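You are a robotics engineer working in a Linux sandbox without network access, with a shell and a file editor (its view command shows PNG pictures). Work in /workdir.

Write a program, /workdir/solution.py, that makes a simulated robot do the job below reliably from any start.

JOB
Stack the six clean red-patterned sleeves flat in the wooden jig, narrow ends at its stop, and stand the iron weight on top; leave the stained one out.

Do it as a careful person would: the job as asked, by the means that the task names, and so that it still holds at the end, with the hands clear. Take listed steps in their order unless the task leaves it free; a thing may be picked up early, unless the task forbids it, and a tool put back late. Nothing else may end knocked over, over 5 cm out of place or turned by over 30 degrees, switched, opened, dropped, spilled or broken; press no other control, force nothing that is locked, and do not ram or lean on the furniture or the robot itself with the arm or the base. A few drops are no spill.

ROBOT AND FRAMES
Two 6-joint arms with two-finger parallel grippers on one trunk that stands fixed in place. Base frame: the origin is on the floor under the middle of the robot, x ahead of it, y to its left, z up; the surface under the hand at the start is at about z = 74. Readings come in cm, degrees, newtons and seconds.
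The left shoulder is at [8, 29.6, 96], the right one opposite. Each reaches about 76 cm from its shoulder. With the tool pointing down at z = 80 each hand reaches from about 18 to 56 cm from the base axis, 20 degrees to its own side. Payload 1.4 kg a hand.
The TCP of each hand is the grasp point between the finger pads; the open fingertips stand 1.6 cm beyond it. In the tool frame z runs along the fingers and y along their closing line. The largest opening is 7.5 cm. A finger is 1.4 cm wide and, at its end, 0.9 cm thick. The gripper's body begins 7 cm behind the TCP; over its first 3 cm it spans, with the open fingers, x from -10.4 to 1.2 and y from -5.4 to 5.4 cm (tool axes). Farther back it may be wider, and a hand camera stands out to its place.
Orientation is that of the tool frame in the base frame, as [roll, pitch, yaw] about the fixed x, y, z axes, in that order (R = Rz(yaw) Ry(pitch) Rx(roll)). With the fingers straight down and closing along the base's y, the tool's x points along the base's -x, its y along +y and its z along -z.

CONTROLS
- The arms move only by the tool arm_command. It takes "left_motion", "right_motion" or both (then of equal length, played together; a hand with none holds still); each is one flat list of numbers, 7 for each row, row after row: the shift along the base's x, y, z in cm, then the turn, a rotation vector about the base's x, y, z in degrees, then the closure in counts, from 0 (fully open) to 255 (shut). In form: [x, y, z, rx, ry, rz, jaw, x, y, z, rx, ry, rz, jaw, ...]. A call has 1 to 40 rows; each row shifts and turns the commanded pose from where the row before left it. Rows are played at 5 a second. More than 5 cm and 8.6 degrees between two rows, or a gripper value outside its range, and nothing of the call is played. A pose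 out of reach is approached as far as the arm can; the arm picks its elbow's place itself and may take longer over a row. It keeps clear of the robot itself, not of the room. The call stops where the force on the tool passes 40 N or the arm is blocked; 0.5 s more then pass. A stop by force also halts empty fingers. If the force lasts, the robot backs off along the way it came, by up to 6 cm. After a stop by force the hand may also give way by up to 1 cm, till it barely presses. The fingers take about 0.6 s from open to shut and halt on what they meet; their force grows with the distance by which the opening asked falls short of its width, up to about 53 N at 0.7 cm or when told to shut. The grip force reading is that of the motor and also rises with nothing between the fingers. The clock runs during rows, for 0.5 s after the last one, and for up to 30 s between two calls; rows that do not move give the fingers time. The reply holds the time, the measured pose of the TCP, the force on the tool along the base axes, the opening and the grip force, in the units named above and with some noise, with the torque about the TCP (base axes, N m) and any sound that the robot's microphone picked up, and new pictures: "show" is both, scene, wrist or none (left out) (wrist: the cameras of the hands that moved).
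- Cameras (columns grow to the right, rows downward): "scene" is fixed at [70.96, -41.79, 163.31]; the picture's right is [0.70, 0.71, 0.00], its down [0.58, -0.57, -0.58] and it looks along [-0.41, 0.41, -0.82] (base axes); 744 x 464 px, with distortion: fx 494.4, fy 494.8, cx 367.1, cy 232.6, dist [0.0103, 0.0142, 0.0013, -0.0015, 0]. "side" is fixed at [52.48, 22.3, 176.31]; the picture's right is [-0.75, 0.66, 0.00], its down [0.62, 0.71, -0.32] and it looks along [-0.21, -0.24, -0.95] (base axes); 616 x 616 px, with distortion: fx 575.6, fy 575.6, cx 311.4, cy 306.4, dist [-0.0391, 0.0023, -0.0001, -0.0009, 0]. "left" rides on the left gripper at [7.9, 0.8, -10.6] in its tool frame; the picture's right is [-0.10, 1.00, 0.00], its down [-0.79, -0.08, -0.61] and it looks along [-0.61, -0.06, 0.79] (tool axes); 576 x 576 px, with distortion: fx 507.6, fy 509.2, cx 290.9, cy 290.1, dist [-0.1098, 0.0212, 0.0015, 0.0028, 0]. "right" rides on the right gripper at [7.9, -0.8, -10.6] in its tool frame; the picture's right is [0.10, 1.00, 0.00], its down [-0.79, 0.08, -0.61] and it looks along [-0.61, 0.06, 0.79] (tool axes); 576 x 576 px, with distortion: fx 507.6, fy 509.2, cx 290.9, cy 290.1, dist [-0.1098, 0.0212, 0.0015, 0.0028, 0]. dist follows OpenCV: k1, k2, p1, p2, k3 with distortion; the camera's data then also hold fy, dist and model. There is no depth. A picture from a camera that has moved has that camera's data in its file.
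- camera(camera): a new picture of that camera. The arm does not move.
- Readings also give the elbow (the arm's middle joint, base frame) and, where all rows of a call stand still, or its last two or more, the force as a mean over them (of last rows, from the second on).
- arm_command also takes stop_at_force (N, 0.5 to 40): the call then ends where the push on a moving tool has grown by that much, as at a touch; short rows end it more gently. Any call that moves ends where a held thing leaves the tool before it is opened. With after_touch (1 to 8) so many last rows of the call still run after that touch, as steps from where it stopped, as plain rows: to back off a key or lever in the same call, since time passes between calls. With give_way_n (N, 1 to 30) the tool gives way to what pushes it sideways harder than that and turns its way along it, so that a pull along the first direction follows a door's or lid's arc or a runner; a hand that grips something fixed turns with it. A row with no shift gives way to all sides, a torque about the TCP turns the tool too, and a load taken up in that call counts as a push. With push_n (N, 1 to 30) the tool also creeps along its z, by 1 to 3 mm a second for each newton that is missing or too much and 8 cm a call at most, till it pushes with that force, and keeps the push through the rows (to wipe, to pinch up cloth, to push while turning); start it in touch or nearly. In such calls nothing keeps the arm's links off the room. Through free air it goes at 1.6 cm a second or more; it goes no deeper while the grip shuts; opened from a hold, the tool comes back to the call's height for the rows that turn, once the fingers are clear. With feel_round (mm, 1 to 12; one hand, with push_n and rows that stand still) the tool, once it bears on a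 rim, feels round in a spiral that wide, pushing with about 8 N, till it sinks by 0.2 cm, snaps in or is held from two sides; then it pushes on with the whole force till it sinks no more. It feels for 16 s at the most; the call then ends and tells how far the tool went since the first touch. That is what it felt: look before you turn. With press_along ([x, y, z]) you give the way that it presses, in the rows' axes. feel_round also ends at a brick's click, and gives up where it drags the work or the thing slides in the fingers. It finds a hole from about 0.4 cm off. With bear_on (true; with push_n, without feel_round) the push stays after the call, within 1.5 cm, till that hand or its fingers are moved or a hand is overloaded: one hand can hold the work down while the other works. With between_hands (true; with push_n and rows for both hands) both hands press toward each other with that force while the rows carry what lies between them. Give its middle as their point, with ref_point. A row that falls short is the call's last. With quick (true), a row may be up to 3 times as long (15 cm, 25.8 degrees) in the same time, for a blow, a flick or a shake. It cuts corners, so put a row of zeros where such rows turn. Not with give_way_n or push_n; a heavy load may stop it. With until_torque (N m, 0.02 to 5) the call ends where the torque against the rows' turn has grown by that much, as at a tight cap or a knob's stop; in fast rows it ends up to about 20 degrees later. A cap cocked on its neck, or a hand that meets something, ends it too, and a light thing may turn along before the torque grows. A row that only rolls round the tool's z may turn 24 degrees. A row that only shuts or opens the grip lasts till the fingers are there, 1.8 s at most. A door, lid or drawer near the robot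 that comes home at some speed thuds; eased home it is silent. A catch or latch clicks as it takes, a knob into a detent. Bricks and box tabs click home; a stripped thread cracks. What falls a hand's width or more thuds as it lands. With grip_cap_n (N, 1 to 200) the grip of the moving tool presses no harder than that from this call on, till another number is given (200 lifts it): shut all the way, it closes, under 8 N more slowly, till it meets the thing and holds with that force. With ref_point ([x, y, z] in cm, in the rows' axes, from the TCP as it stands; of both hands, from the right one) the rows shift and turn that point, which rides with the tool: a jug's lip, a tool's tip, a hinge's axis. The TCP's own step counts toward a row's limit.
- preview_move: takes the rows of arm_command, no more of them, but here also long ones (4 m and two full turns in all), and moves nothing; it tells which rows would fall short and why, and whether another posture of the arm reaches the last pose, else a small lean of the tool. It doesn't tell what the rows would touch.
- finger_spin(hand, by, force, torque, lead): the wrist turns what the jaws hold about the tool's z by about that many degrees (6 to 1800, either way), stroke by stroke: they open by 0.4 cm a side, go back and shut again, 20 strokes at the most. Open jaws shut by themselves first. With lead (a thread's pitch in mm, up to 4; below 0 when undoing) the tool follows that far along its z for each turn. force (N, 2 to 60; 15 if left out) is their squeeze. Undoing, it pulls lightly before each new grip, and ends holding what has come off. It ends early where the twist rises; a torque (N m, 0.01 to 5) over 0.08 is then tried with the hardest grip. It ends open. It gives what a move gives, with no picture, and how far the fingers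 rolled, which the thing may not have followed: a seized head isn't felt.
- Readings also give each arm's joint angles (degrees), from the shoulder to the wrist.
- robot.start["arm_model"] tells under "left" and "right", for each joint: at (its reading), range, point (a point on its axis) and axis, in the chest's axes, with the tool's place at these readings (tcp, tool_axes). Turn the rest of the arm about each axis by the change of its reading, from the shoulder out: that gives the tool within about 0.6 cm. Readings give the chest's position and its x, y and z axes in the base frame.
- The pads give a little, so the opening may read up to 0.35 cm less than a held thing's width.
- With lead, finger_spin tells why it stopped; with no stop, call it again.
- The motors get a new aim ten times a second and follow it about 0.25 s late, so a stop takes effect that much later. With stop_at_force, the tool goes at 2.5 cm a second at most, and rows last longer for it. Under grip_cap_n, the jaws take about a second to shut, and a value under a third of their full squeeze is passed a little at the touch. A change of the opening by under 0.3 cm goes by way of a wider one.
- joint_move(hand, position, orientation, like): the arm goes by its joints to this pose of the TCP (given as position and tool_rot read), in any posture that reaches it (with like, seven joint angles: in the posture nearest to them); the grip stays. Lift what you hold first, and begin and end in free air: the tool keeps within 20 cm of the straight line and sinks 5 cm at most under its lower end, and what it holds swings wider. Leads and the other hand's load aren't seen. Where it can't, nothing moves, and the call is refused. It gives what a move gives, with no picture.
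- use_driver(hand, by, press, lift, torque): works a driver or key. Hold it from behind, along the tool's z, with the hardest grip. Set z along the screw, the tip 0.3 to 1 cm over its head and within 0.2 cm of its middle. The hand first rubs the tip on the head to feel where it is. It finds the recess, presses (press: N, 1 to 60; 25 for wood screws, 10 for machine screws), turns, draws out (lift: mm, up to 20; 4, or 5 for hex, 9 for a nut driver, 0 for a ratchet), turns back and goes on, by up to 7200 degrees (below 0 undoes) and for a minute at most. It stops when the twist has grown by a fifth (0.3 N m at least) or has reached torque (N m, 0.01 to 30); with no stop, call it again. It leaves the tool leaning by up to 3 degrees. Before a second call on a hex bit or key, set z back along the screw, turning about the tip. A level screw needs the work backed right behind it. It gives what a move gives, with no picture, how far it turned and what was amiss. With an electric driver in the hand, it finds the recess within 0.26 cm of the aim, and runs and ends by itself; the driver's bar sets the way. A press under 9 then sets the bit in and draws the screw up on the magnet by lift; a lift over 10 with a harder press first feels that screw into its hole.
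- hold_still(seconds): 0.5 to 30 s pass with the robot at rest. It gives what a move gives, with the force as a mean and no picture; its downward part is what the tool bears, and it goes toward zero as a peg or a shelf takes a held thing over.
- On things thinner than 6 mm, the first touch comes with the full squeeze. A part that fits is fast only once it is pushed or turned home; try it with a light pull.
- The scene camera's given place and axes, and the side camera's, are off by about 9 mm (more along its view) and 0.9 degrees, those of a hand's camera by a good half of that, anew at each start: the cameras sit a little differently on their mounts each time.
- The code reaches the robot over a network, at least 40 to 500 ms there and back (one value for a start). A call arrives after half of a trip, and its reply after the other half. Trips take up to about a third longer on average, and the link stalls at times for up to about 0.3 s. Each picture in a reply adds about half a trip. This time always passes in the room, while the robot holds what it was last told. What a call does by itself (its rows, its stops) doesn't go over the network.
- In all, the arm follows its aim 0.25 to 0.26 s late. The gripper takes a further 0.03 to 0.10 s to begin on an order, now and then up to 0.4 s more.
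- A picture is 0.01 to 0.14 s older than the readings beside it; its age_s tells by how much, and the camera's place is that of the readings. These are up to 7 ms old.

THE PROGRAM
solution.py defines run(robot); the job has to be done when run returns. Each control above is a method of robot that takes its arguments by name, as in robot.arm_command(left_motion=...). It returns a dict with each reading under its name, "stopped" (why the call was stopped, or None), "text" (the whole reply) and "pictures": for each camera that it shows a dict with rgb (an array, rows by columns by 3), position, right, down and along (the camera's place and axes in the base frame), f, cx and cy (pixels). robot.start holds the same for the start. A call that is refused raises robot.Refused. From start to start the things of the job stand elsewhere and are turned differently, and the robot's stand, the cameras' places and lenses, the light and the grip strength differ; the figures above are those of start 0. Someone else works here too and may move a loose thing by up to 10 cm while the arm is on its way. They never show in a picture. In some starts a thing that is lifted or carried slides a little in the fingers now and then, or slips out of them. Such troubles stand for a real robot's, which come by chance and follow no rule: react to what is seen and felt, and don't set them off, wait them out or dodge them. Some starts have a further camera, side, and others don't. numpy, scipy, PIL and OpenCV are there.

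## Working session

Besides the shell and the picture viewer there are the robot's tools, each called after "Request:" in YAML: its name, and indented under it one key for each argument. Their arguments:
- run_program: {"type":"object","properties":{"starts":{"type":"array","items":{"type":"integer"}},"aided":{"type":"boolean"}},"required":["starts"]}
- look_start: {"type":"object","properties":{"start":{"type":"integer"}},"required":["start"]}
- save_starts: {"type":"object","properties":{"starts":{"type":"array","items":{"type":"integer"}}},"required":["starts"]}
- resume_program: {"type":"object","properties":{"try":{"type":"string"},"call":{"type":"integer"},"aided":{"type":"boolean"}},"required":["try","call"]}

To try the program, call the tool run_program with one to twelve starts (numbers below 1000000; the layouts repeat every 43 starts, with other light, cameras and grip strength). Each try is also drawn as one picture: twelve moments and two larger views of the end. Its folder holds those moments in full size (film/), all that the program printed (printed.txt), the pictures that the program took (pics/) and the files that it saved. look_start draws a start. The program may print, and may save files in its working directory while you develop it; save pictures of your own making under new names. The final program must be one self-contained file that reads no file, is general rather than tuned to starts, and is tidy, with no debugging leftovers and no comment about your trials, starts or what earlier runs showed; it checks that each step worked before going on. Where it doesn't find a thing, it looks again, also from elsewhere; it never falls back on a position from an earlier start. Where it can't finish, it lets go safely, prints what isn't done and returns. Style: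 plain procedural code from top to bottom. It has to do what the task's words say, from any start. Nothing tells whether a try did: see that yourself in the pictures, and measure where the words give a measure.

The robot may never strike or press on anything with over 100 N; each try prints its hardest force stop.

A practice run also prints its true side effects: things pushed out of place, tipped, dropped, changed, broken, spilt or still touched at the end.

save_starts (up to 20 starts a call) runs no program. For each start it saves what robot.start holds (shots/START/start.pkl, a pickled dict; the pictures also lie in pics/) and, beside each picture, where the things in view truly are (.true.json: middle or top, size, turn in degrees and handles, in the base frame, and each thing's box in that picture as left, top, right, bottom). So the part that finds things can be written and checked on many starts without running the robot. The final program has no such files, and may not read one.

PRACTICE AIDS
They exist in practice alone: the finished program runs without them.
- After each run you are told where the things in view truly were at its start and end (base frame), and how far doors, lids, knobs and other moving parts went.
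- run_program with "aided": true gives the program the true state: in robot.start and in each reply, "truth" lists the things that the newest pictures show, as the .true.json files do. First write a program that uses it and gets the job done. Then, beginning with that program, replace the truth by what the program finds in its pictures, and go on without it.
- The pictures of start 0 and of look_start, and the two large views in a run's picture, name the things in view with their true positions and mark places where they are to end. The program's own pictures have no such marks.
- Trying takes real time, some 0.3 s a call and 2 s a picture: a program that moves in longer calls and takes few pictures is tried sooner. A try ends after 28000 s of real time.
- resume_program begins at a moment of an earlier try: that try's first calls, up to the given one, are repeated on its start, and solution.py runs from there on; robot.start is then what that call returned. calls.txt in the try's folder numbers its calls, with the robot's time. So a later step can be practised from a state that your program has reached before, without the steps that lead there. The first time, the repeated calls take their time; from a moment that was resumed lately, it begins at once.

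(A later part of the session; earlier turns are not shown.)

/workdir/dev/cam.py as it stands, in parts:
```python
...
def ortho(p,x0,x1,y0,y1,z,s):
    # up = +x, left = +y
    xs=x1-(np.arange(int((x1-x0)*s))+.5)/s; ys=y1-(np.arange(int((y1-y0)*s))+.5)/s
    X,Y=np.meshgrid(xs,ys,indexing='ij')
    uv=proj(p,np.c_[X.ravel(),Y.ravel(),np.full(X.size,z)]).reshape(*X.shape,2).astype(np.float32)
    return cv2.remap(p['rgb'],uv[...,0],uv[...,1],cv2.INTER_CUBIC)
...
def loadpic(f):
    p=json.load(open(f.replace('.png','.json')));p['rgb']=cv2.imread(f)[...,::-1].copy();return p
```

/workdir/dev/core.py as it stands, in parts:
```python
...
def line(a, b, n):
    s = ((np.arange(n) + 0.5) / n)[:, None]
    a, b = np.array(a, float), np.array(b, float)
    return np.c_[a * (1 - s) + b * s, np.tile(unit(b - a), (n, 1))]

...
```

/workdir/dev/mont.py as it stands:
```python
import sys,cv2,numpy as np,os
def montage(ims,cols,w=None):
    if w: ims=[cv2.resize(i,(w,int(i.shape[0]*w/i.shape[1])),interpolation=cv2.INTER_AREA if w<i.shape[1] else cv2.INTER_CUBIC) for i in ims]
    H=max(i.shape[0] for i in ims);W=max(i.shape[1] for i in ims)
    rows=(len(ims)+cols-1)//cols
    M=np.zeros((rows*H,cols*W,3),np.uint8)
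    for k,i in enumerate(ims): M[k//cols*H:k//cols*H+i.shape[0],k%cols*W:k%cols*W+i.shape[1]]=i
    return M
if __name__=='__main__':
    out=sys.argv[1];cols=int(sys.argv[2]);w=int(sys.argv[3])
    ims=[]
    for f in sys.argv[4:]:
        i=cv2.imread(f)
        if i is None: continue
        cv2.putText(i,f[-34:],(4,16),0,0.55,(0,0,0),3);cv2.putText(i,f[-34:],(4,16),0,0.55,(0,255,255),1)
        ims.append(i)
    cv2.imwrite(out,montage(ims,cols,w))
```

View /workdir/dev/a.png

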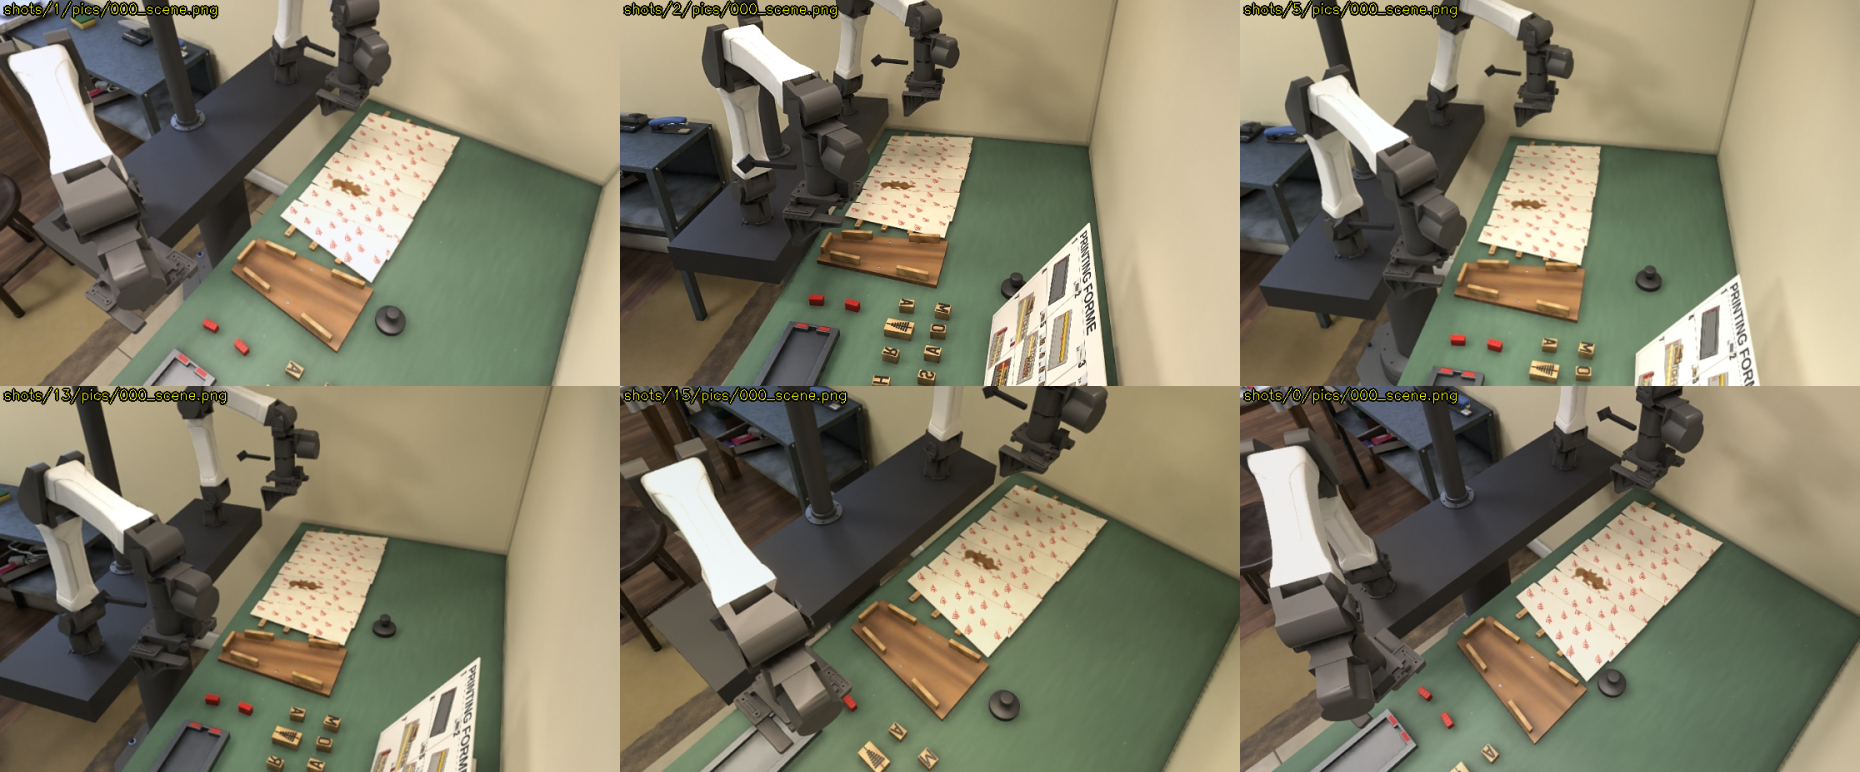

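```bash
cd /workdir; ls runs/025_start1/pics/*right.png | xargs -n1 basename | tr '\n' ' '; cat runs/025_start1/calls.txt | cut -c1-110 | head -24; head -c 1500 dev/ba.py; python3 dev/mont.py dev/a.png 5 380 $(ls runs/025_start1/pics/*right.png | head -15)
```

```text
000_right.png 001_right.png 002_right.png 004_right.png 005_right.png 006_right.png 009_right.png 011_right.png 014_right.png 016_right.png 018_right.png 021_right.png 023_right.png 024_right.png 026_right.png 027_right.png 029_right.png 030_right.png 031_right.png 033_right.png 034_right.png 036_right.png 039_right.png 041_right.png 044_right.png 046_right.png 048_right.png 051_right.png 052_right.png 054_right.png 055_right.png 057_right.png 058_right.png 060_right.png 061_right.png 062_right.png 065_right.png 067_right.png 070_right.png 072_right.png 074_right.png 077_right.png 079_right.png 080_right.png 082_right.png 083_right.png 1 4.2 s arm_command
2 6.2 s arm_command
3 8.0 s arm_command
4 10.1 s arm_command
5 11.8 s arm_command
6 12.1 s camera
7 14.5 s arm_command
8 14.8 s camera
9 17.6 s arm_command
10 17.9 s camera
11 19.6 s arm_command
12 19.9 s camera
13 21.5 s arm_command
14 21.8 s camera
15 23.2 s arm_command
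16 23.5 s camera
17 24.9 s arm_command
18 25.1 s camera
19 26.7 s arm_command
20 29.5 s arm_command
21 29.8 s camera
22 31.8 s arm_command
23 34.9 s arm_command
24 37.7 s arm_command
from cam import *
from scipy.optimize import least_squares
from scipy.spatial.transform import Rotation as Rot
from scipy.ndimage import map_coordinates,gaussian_filter1d
np.set_printoptions(precision=2,suppress=True,linewidth=160)
def cam(p,x):
    R=Rot.from_rotvec(x[:3],degrees=True).as_matrix()@Rc(p)
    return dict(p,position=np.array(p['position'])+x[3:6],right=R[:,0],down=R[:,1],along=R[:,2])
def measure(F,uv,nrm,w):
    t=np.arange(-w,w+.01,.5)
    P=uv[:,None]+t[None,:,None]*nrm[:,None]
    pr=map_coordinates(F,[P[...,1],P[...,0]],order=1,mode='nearest')
    g=gaussian_filter1d(pr,1.5,axis=1,order=1)
    k=np.clip(g.argmax(1),1,len(t)-2);i=np.arange(len(k))
    a,b,c=g[i,k-1],g[i,k],g[i,k+1]
    return t[k]+.5*np.clip((a-c)/(2*(a-2*b+c)-1e-9),-1,1),b
```

View /workdir/dev/a.png

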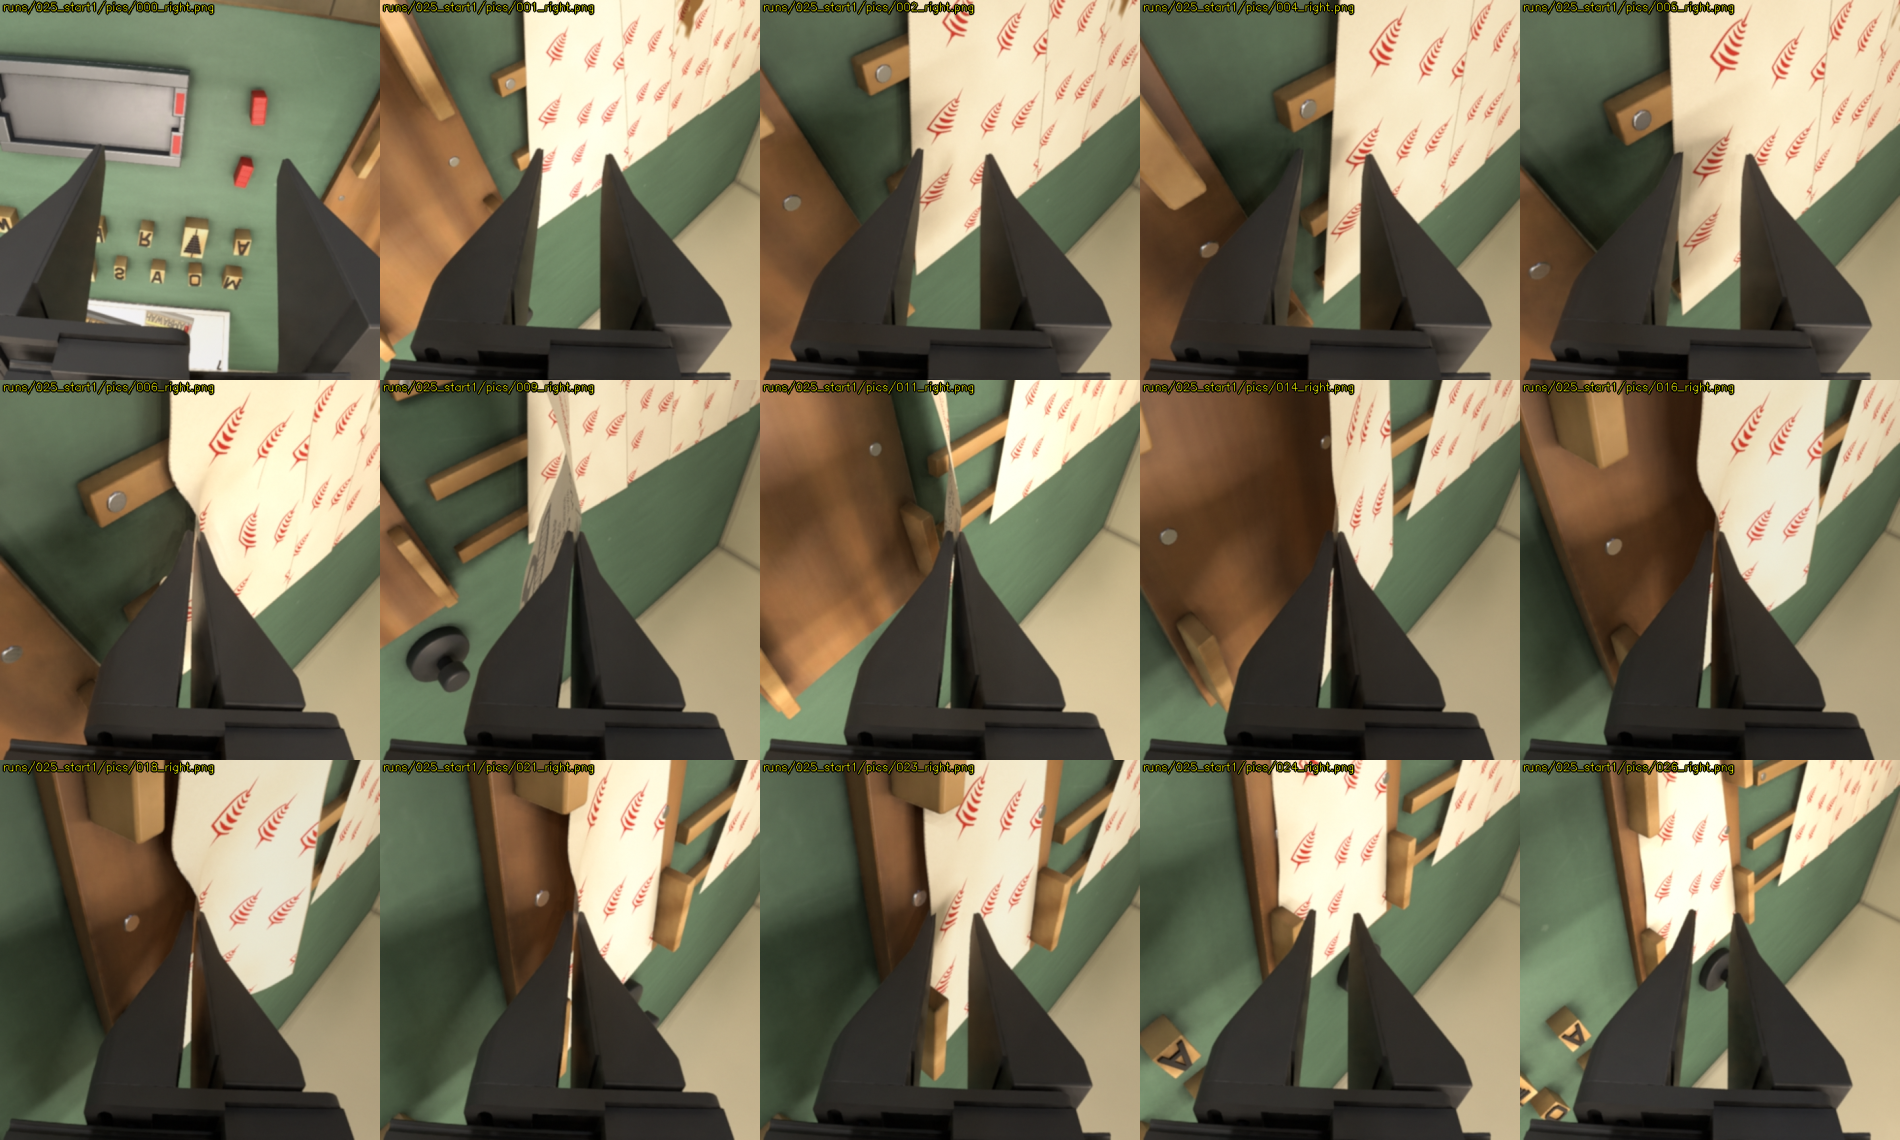

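```bash
cd /workdir; python3 dev/mont.py dev/a.png 8 240 $(for s in $(seq 0 29); do ls shots/$s/pics/*_left.png; done) $(for s in $(seq 0 9); do ls shots/$s/pics/*_right.png; done)
```

```text
(no output)
```

View /workdir/dev/a.png

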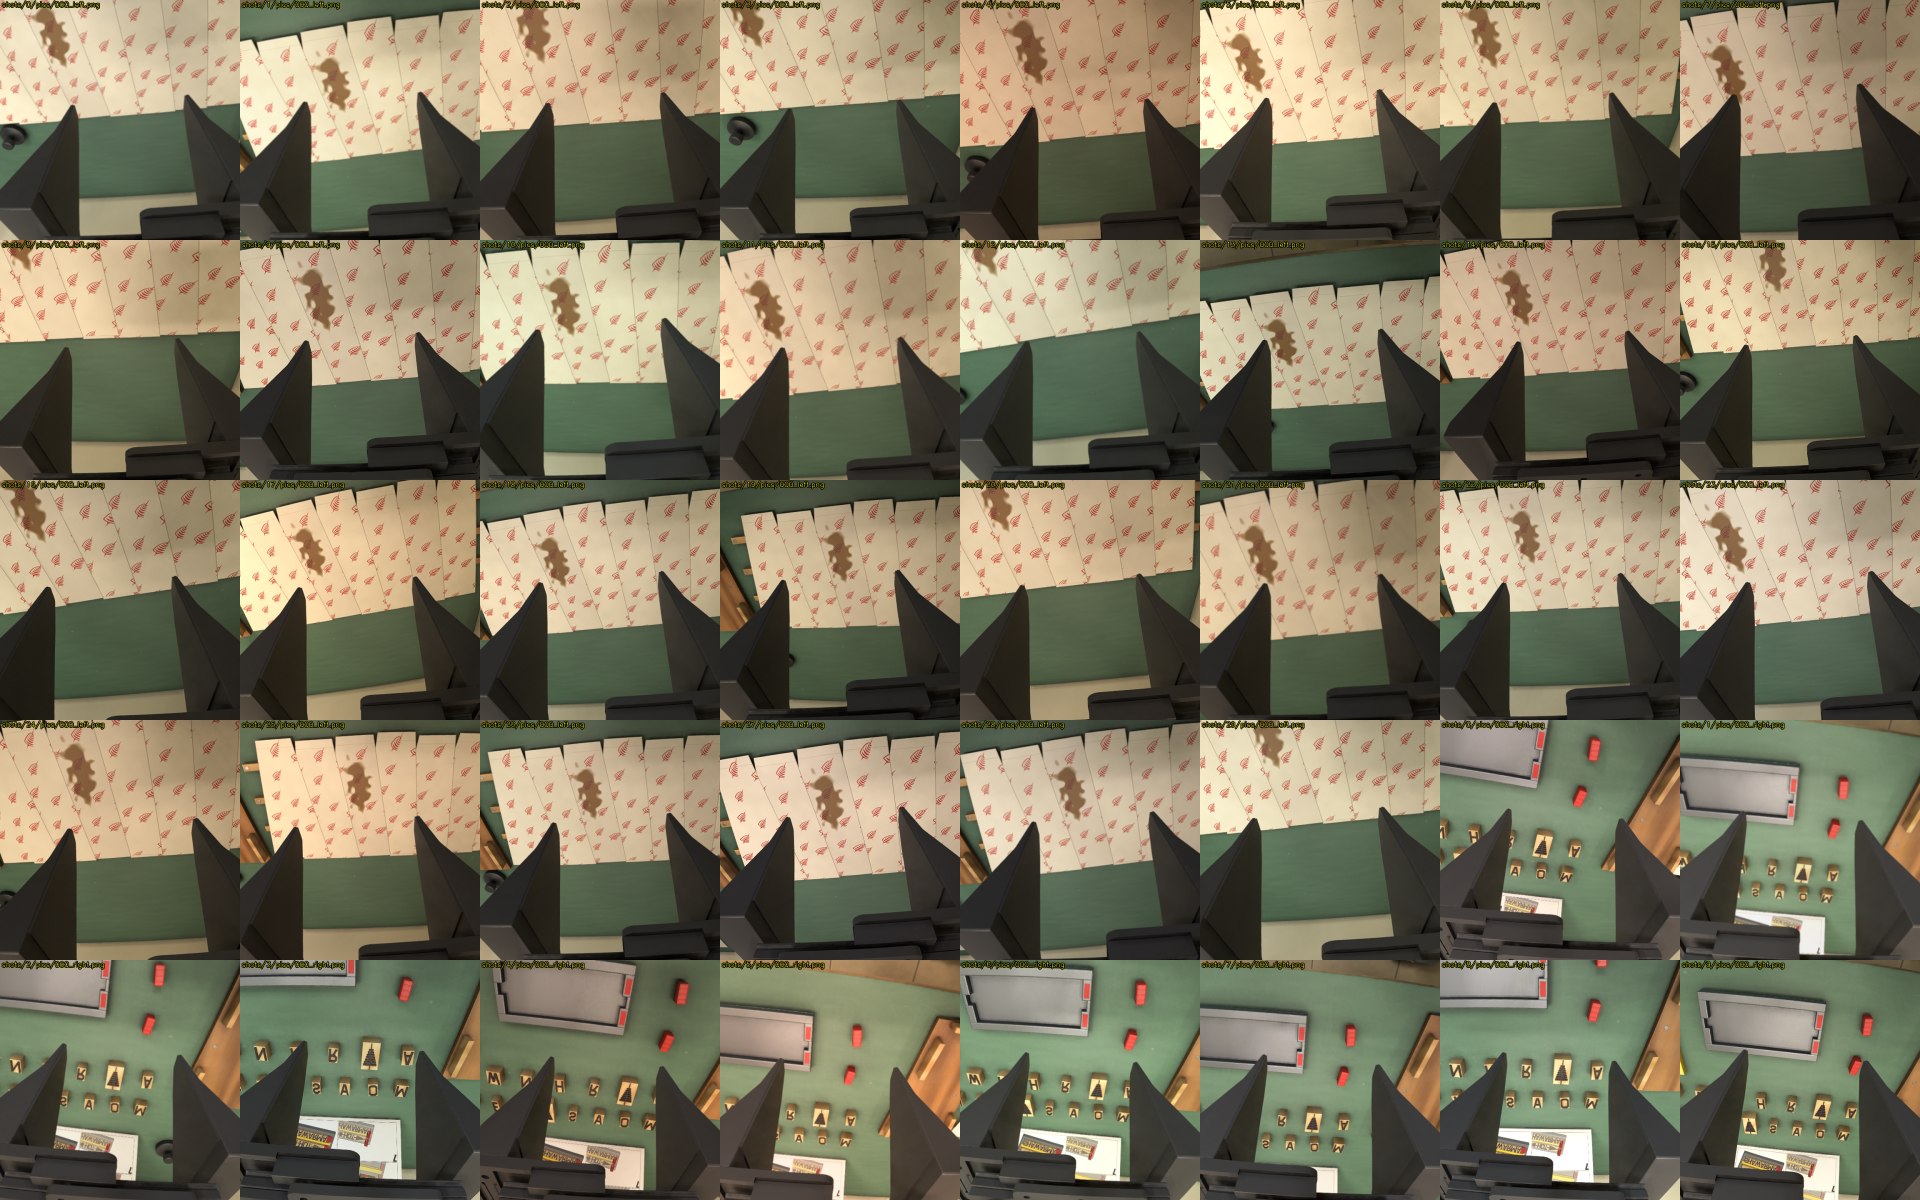

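```bash
cd /workdir; cat > dev/col.py <<'E'
import sys,glob,cv2,numpy as np
def norm(rgb):
    L=np.log(cv2.GaussianBlur(rgb.astype(np.float32),(0,0),.8)+4)
    c=cv2.blur(L,(9,9))[::4,::4].reshape(-1,3)
    g=c[:,1]-.7*c[:,0]-.3*c[:,2]
    t=np.median(c[g>np.percentile(g,92)],0)
    return L-t,t
fs=[glob.glob(f'shots/{s}/pics/*_{c}.png')[0] for s in range(30) for c in('scene','right','left')]+sorted(glob.glob('runs/025_start1/pics/*right.png'))
H=np.zeros((3,300,300))
for f in fs:
    n,t=norm(cv2.imread(f)[...,::-1])
    a=(n[...,0]-n[...,1]).ravel();b=(n[...,2]-n[...,1]).ravel();l=n[...,1].ravel()
    H[0]+=np.histogram2d(b,a,300,[[-1,.8],[-.4,2]])[0]
    H[1]+=np.histogram2d(l,a,300,[[-2,1.5],[-.4,2]])[0]
    H[2]+=np.histogram2d(l,b,300,[[-2,1.5],[-1,.8]])[0]
try:
    import matplotlib;matplotlib.use('Agg');import matplotlib.pyplot as P
    fig,ax=P.subplots(1,3,figsize=(18,6))
    for k,(e,t) in enumerate([([-.4,2,-1,.8],'b vs a'),([-.4,2,-2,1.5],'l vs a'),([-1,.8,-2,1.5],'l vs b')]):
        ax[k].imshow(np.log(H[k]+10),origin='lower',extent=e,aspect='auto',cmap='turbo');ax[k].set_title(t);ax[k].grid(alpha=.4)
    P.tight_layout();P.savefig('dev/a.png')
except ImportError:
    out=[]
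    for k,e in enumerate([[-.4,2,-1,.8],[-.4,2,-2,1.5],[-1,.8,-2,1.5]]):
        h=np.log(H[k]+10);im=cv2.resize(cv2.applyColorMap((255*(h-h.min())/(h.max()-h.min())).astype(np.uint8)[::-1],cv2.COLORMAP_TURBO),(600,600))
        for v in np.arange(-2,2.01,.2):
            x=int((v-e[0])/(e[1]-e[0])*600);y=600-int((v-e[2])/(e[3]-e[2])*600)
            cv2.line(im,(x,585),(x,600),(255,255,255));cv2.putText(im,'%.1f'%v,(x-12,580),0,.4,(255,255,255))
            cv2.line(im,(0,y),(12,y),(255,255,255));cv2.putText(im,'%.1f'%v,(14,y+4),0,.4,(255,255,255))
        out.append(im)
    cv2.imwrite('dev/a.png',np.hstack(out))
E
python3 dev/col.py
```

```text
(no output)
```

View /workdir/dev/a.png

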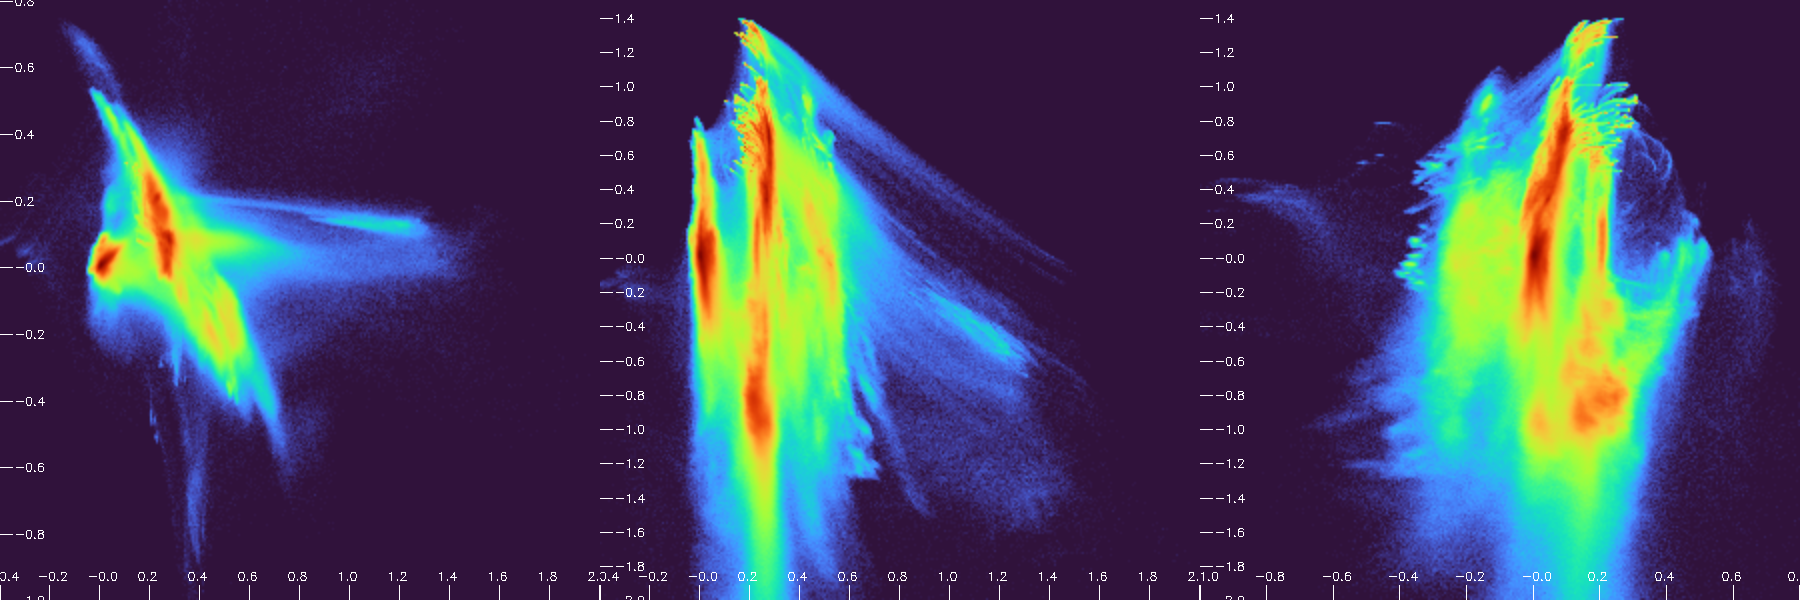

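```bash
cd /workdir; cat > dev/mat.py <<'E'
import sys,glob,cv2,numpy as np
def ramp(value, low, high):
    return np.clip((value - low) / (high - low), 0, 1)
def materials(rgb):
    level = np.log(cv2.GaussianBlur(rgb.astype(np.float32), (0, 0), 0.8) + 4)
    spots = cv2.blur(level, (9, 9))[::4, ::4].reshape(-1, 3)
    greenness = spots @ [-0.7, 1, -0.3]
    r, g, b = np.moveaxis(level - np.median(spots[greenness > np.percentile(greenness, 92)], 0), 2, 0)
    table = ramp(r - g, 0.22, 0.08) * ramp(b - g, 0.25, 0.15)
    wood = ramp(r - g, 0.15, 0.4) * ramp(b - g, 0.02, -0.1)
    paper = (1 - wood) * ramp(r, 0.2, 0.7) * (1 - table)
    dark = ramp(r, -0.1, -0.4) * (1 - table) * (1 - wood)
    return np.dstack([table, wood, paper, dark]).astype(np.float32)
if __name__=='__main__':
    from mont import montage
    ims=[]
    for f in sys.argv[1:]:
        im=cv2.imread(f);m=materials(im[...,::-1])
        v=m@np.array([[0,160,0],[0,120,255],[255,255,255],[200,0,0]],np.float32)
        ims.append(np.clip(v,0,255).astype(np.uint8))
    cv2.imwrite('dev/a.png',montage(ims,5,380))
E
python3 dev/mat.py $(ls runs/025_start1/pics/*right.png | sed -n '2p;3p;7p;9p;11p;14p;15p;16p;17p;18p') shots/{2,4,5,13,15}/pics/*scene.png shots/{4,24,10}/pics/*left.png shots/{4,5}/pics/*right.png
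```

```text
(no output)
```

View /workdir/dev/a.png

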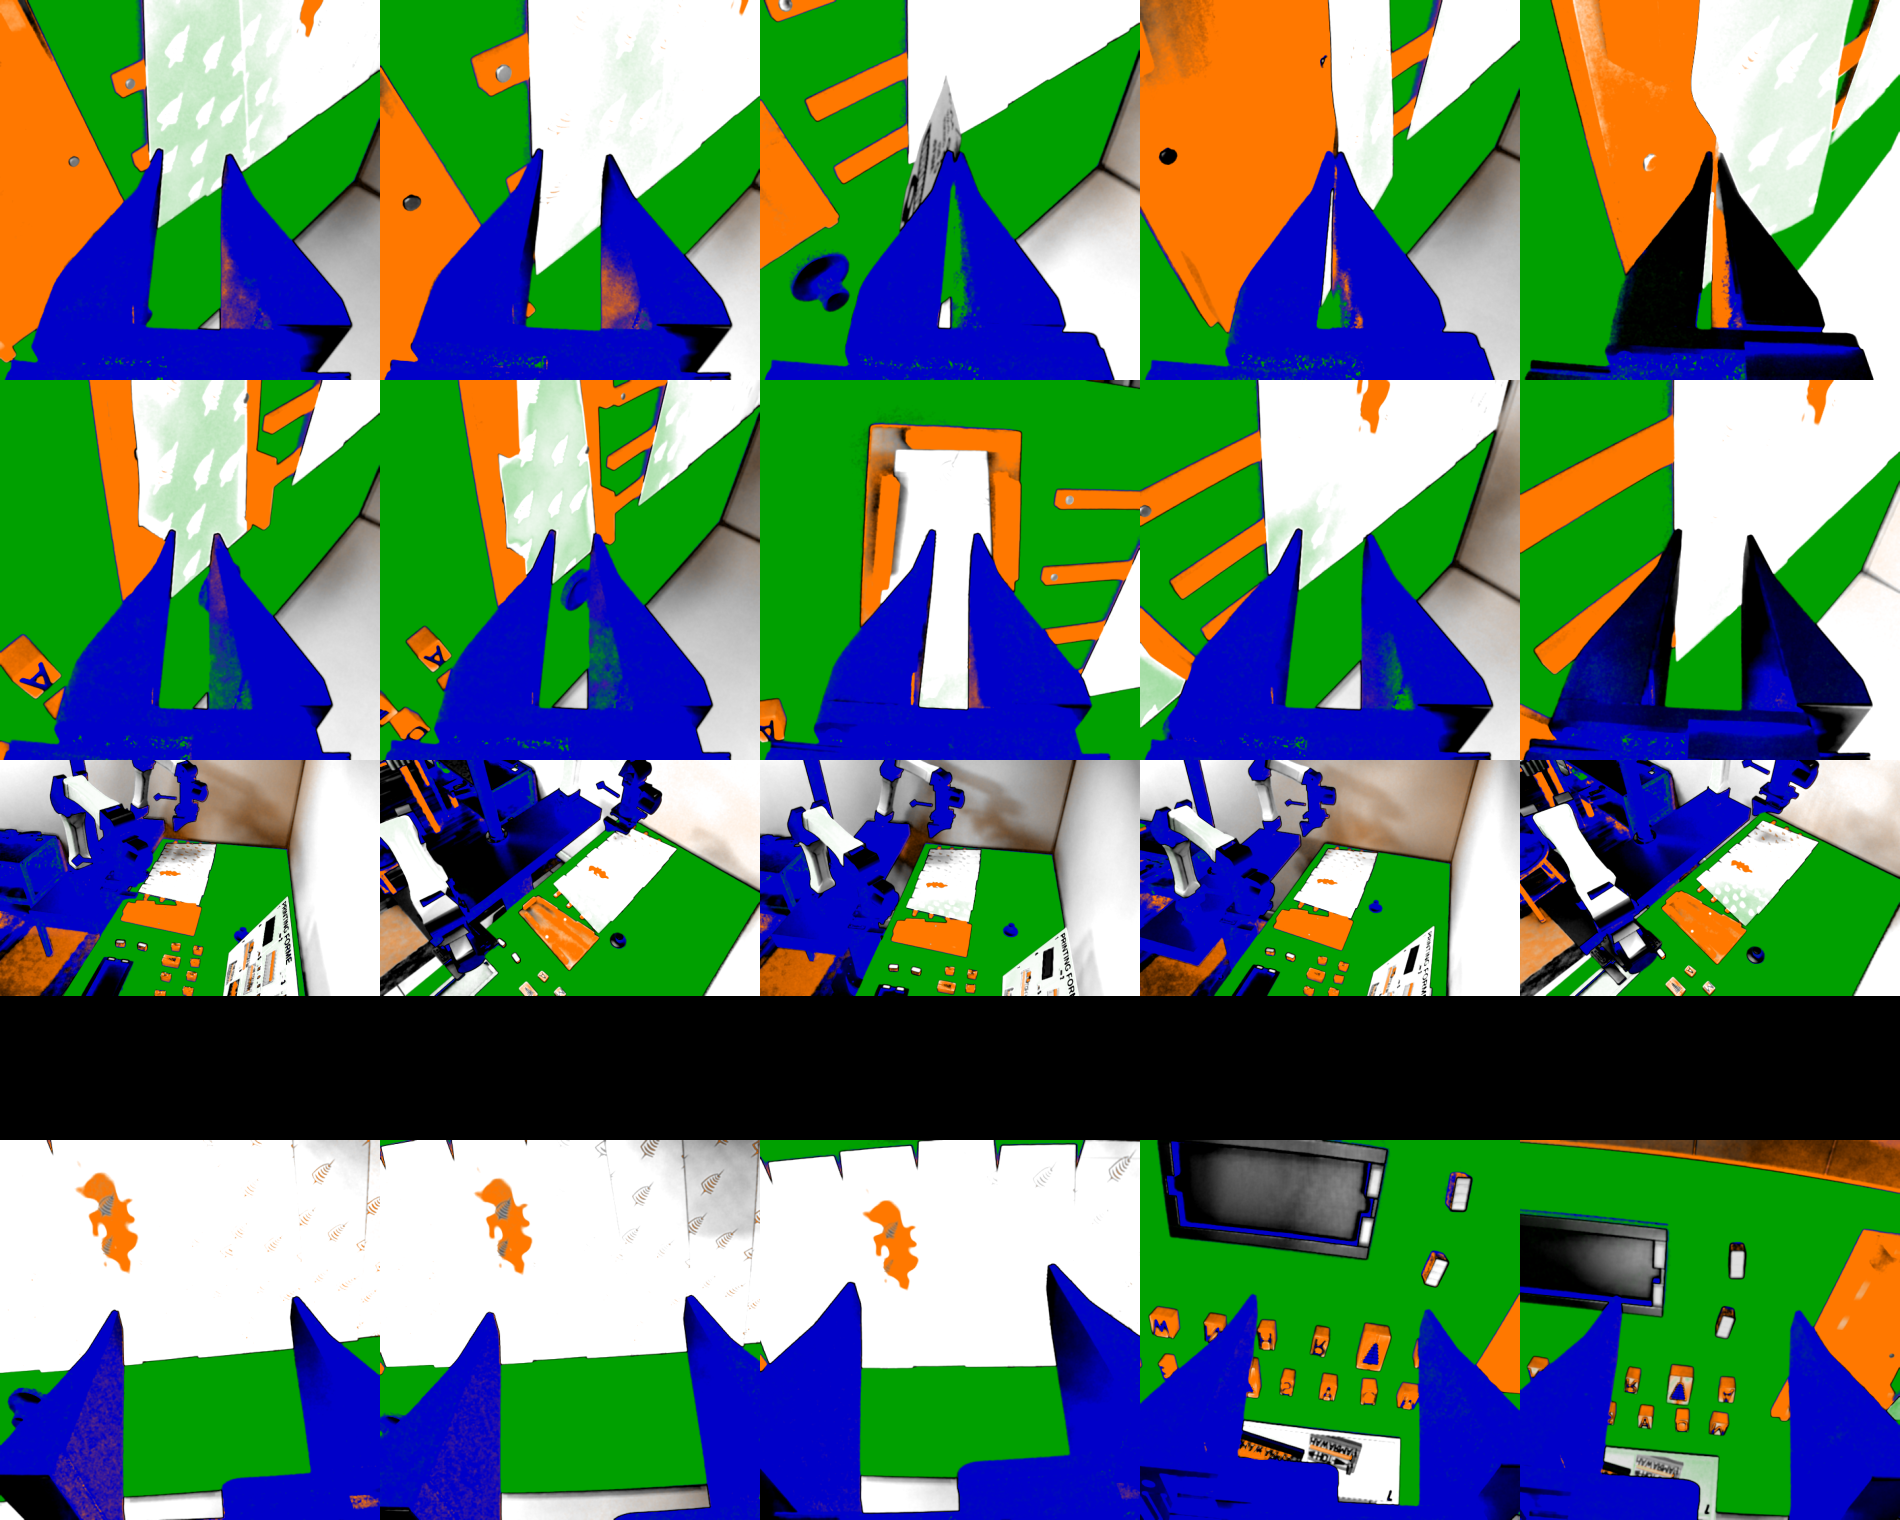

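```bash
cd /workdir; ls runs/026_start1/pics/*side.png | tail -1; cat > dev/o.py <<'E'
from cam import *
import sys
f=sorted(glob.glob('/workdir/runs/026_start1/pics/*side.png'))[-1]
p=loadpic(f);s=18
x0,x1,y0,y1=22,62,-32,52
im=ortho(p,x0,x1,y0,y1,75,s)[...,::-1].copy()
for x in range(25,62,5): cv2.line(im,(0,int((x1-x)*s)),(14,int((x1-x)*s)),(255,255,0));cv2.putText(im,str(x),(16,int((x1-x)*s)+4),0,.5,(255,255,0))
for y in range(-30,52,5): cv2.line(im,(int((y1-y)*s),0),(int((y1-y)*s),14),(255,255,0));cv2.putText(im,str(y),(int((y1-y)*s)-8,28),0,.5,(255,255,0))
p=loadpic('/workdir/runs/026_start1/pics/000_side.png')
im2=ortho(p,x0,x1,y0,y1,75,s)[...,::-1].copy()
cv2.imwrite('/workdir/dev/a.png',np.vstack([im,im2]))
E
cd dev; python3 o.py
```

```text
runs/026_start1/pics/059_side.png
```

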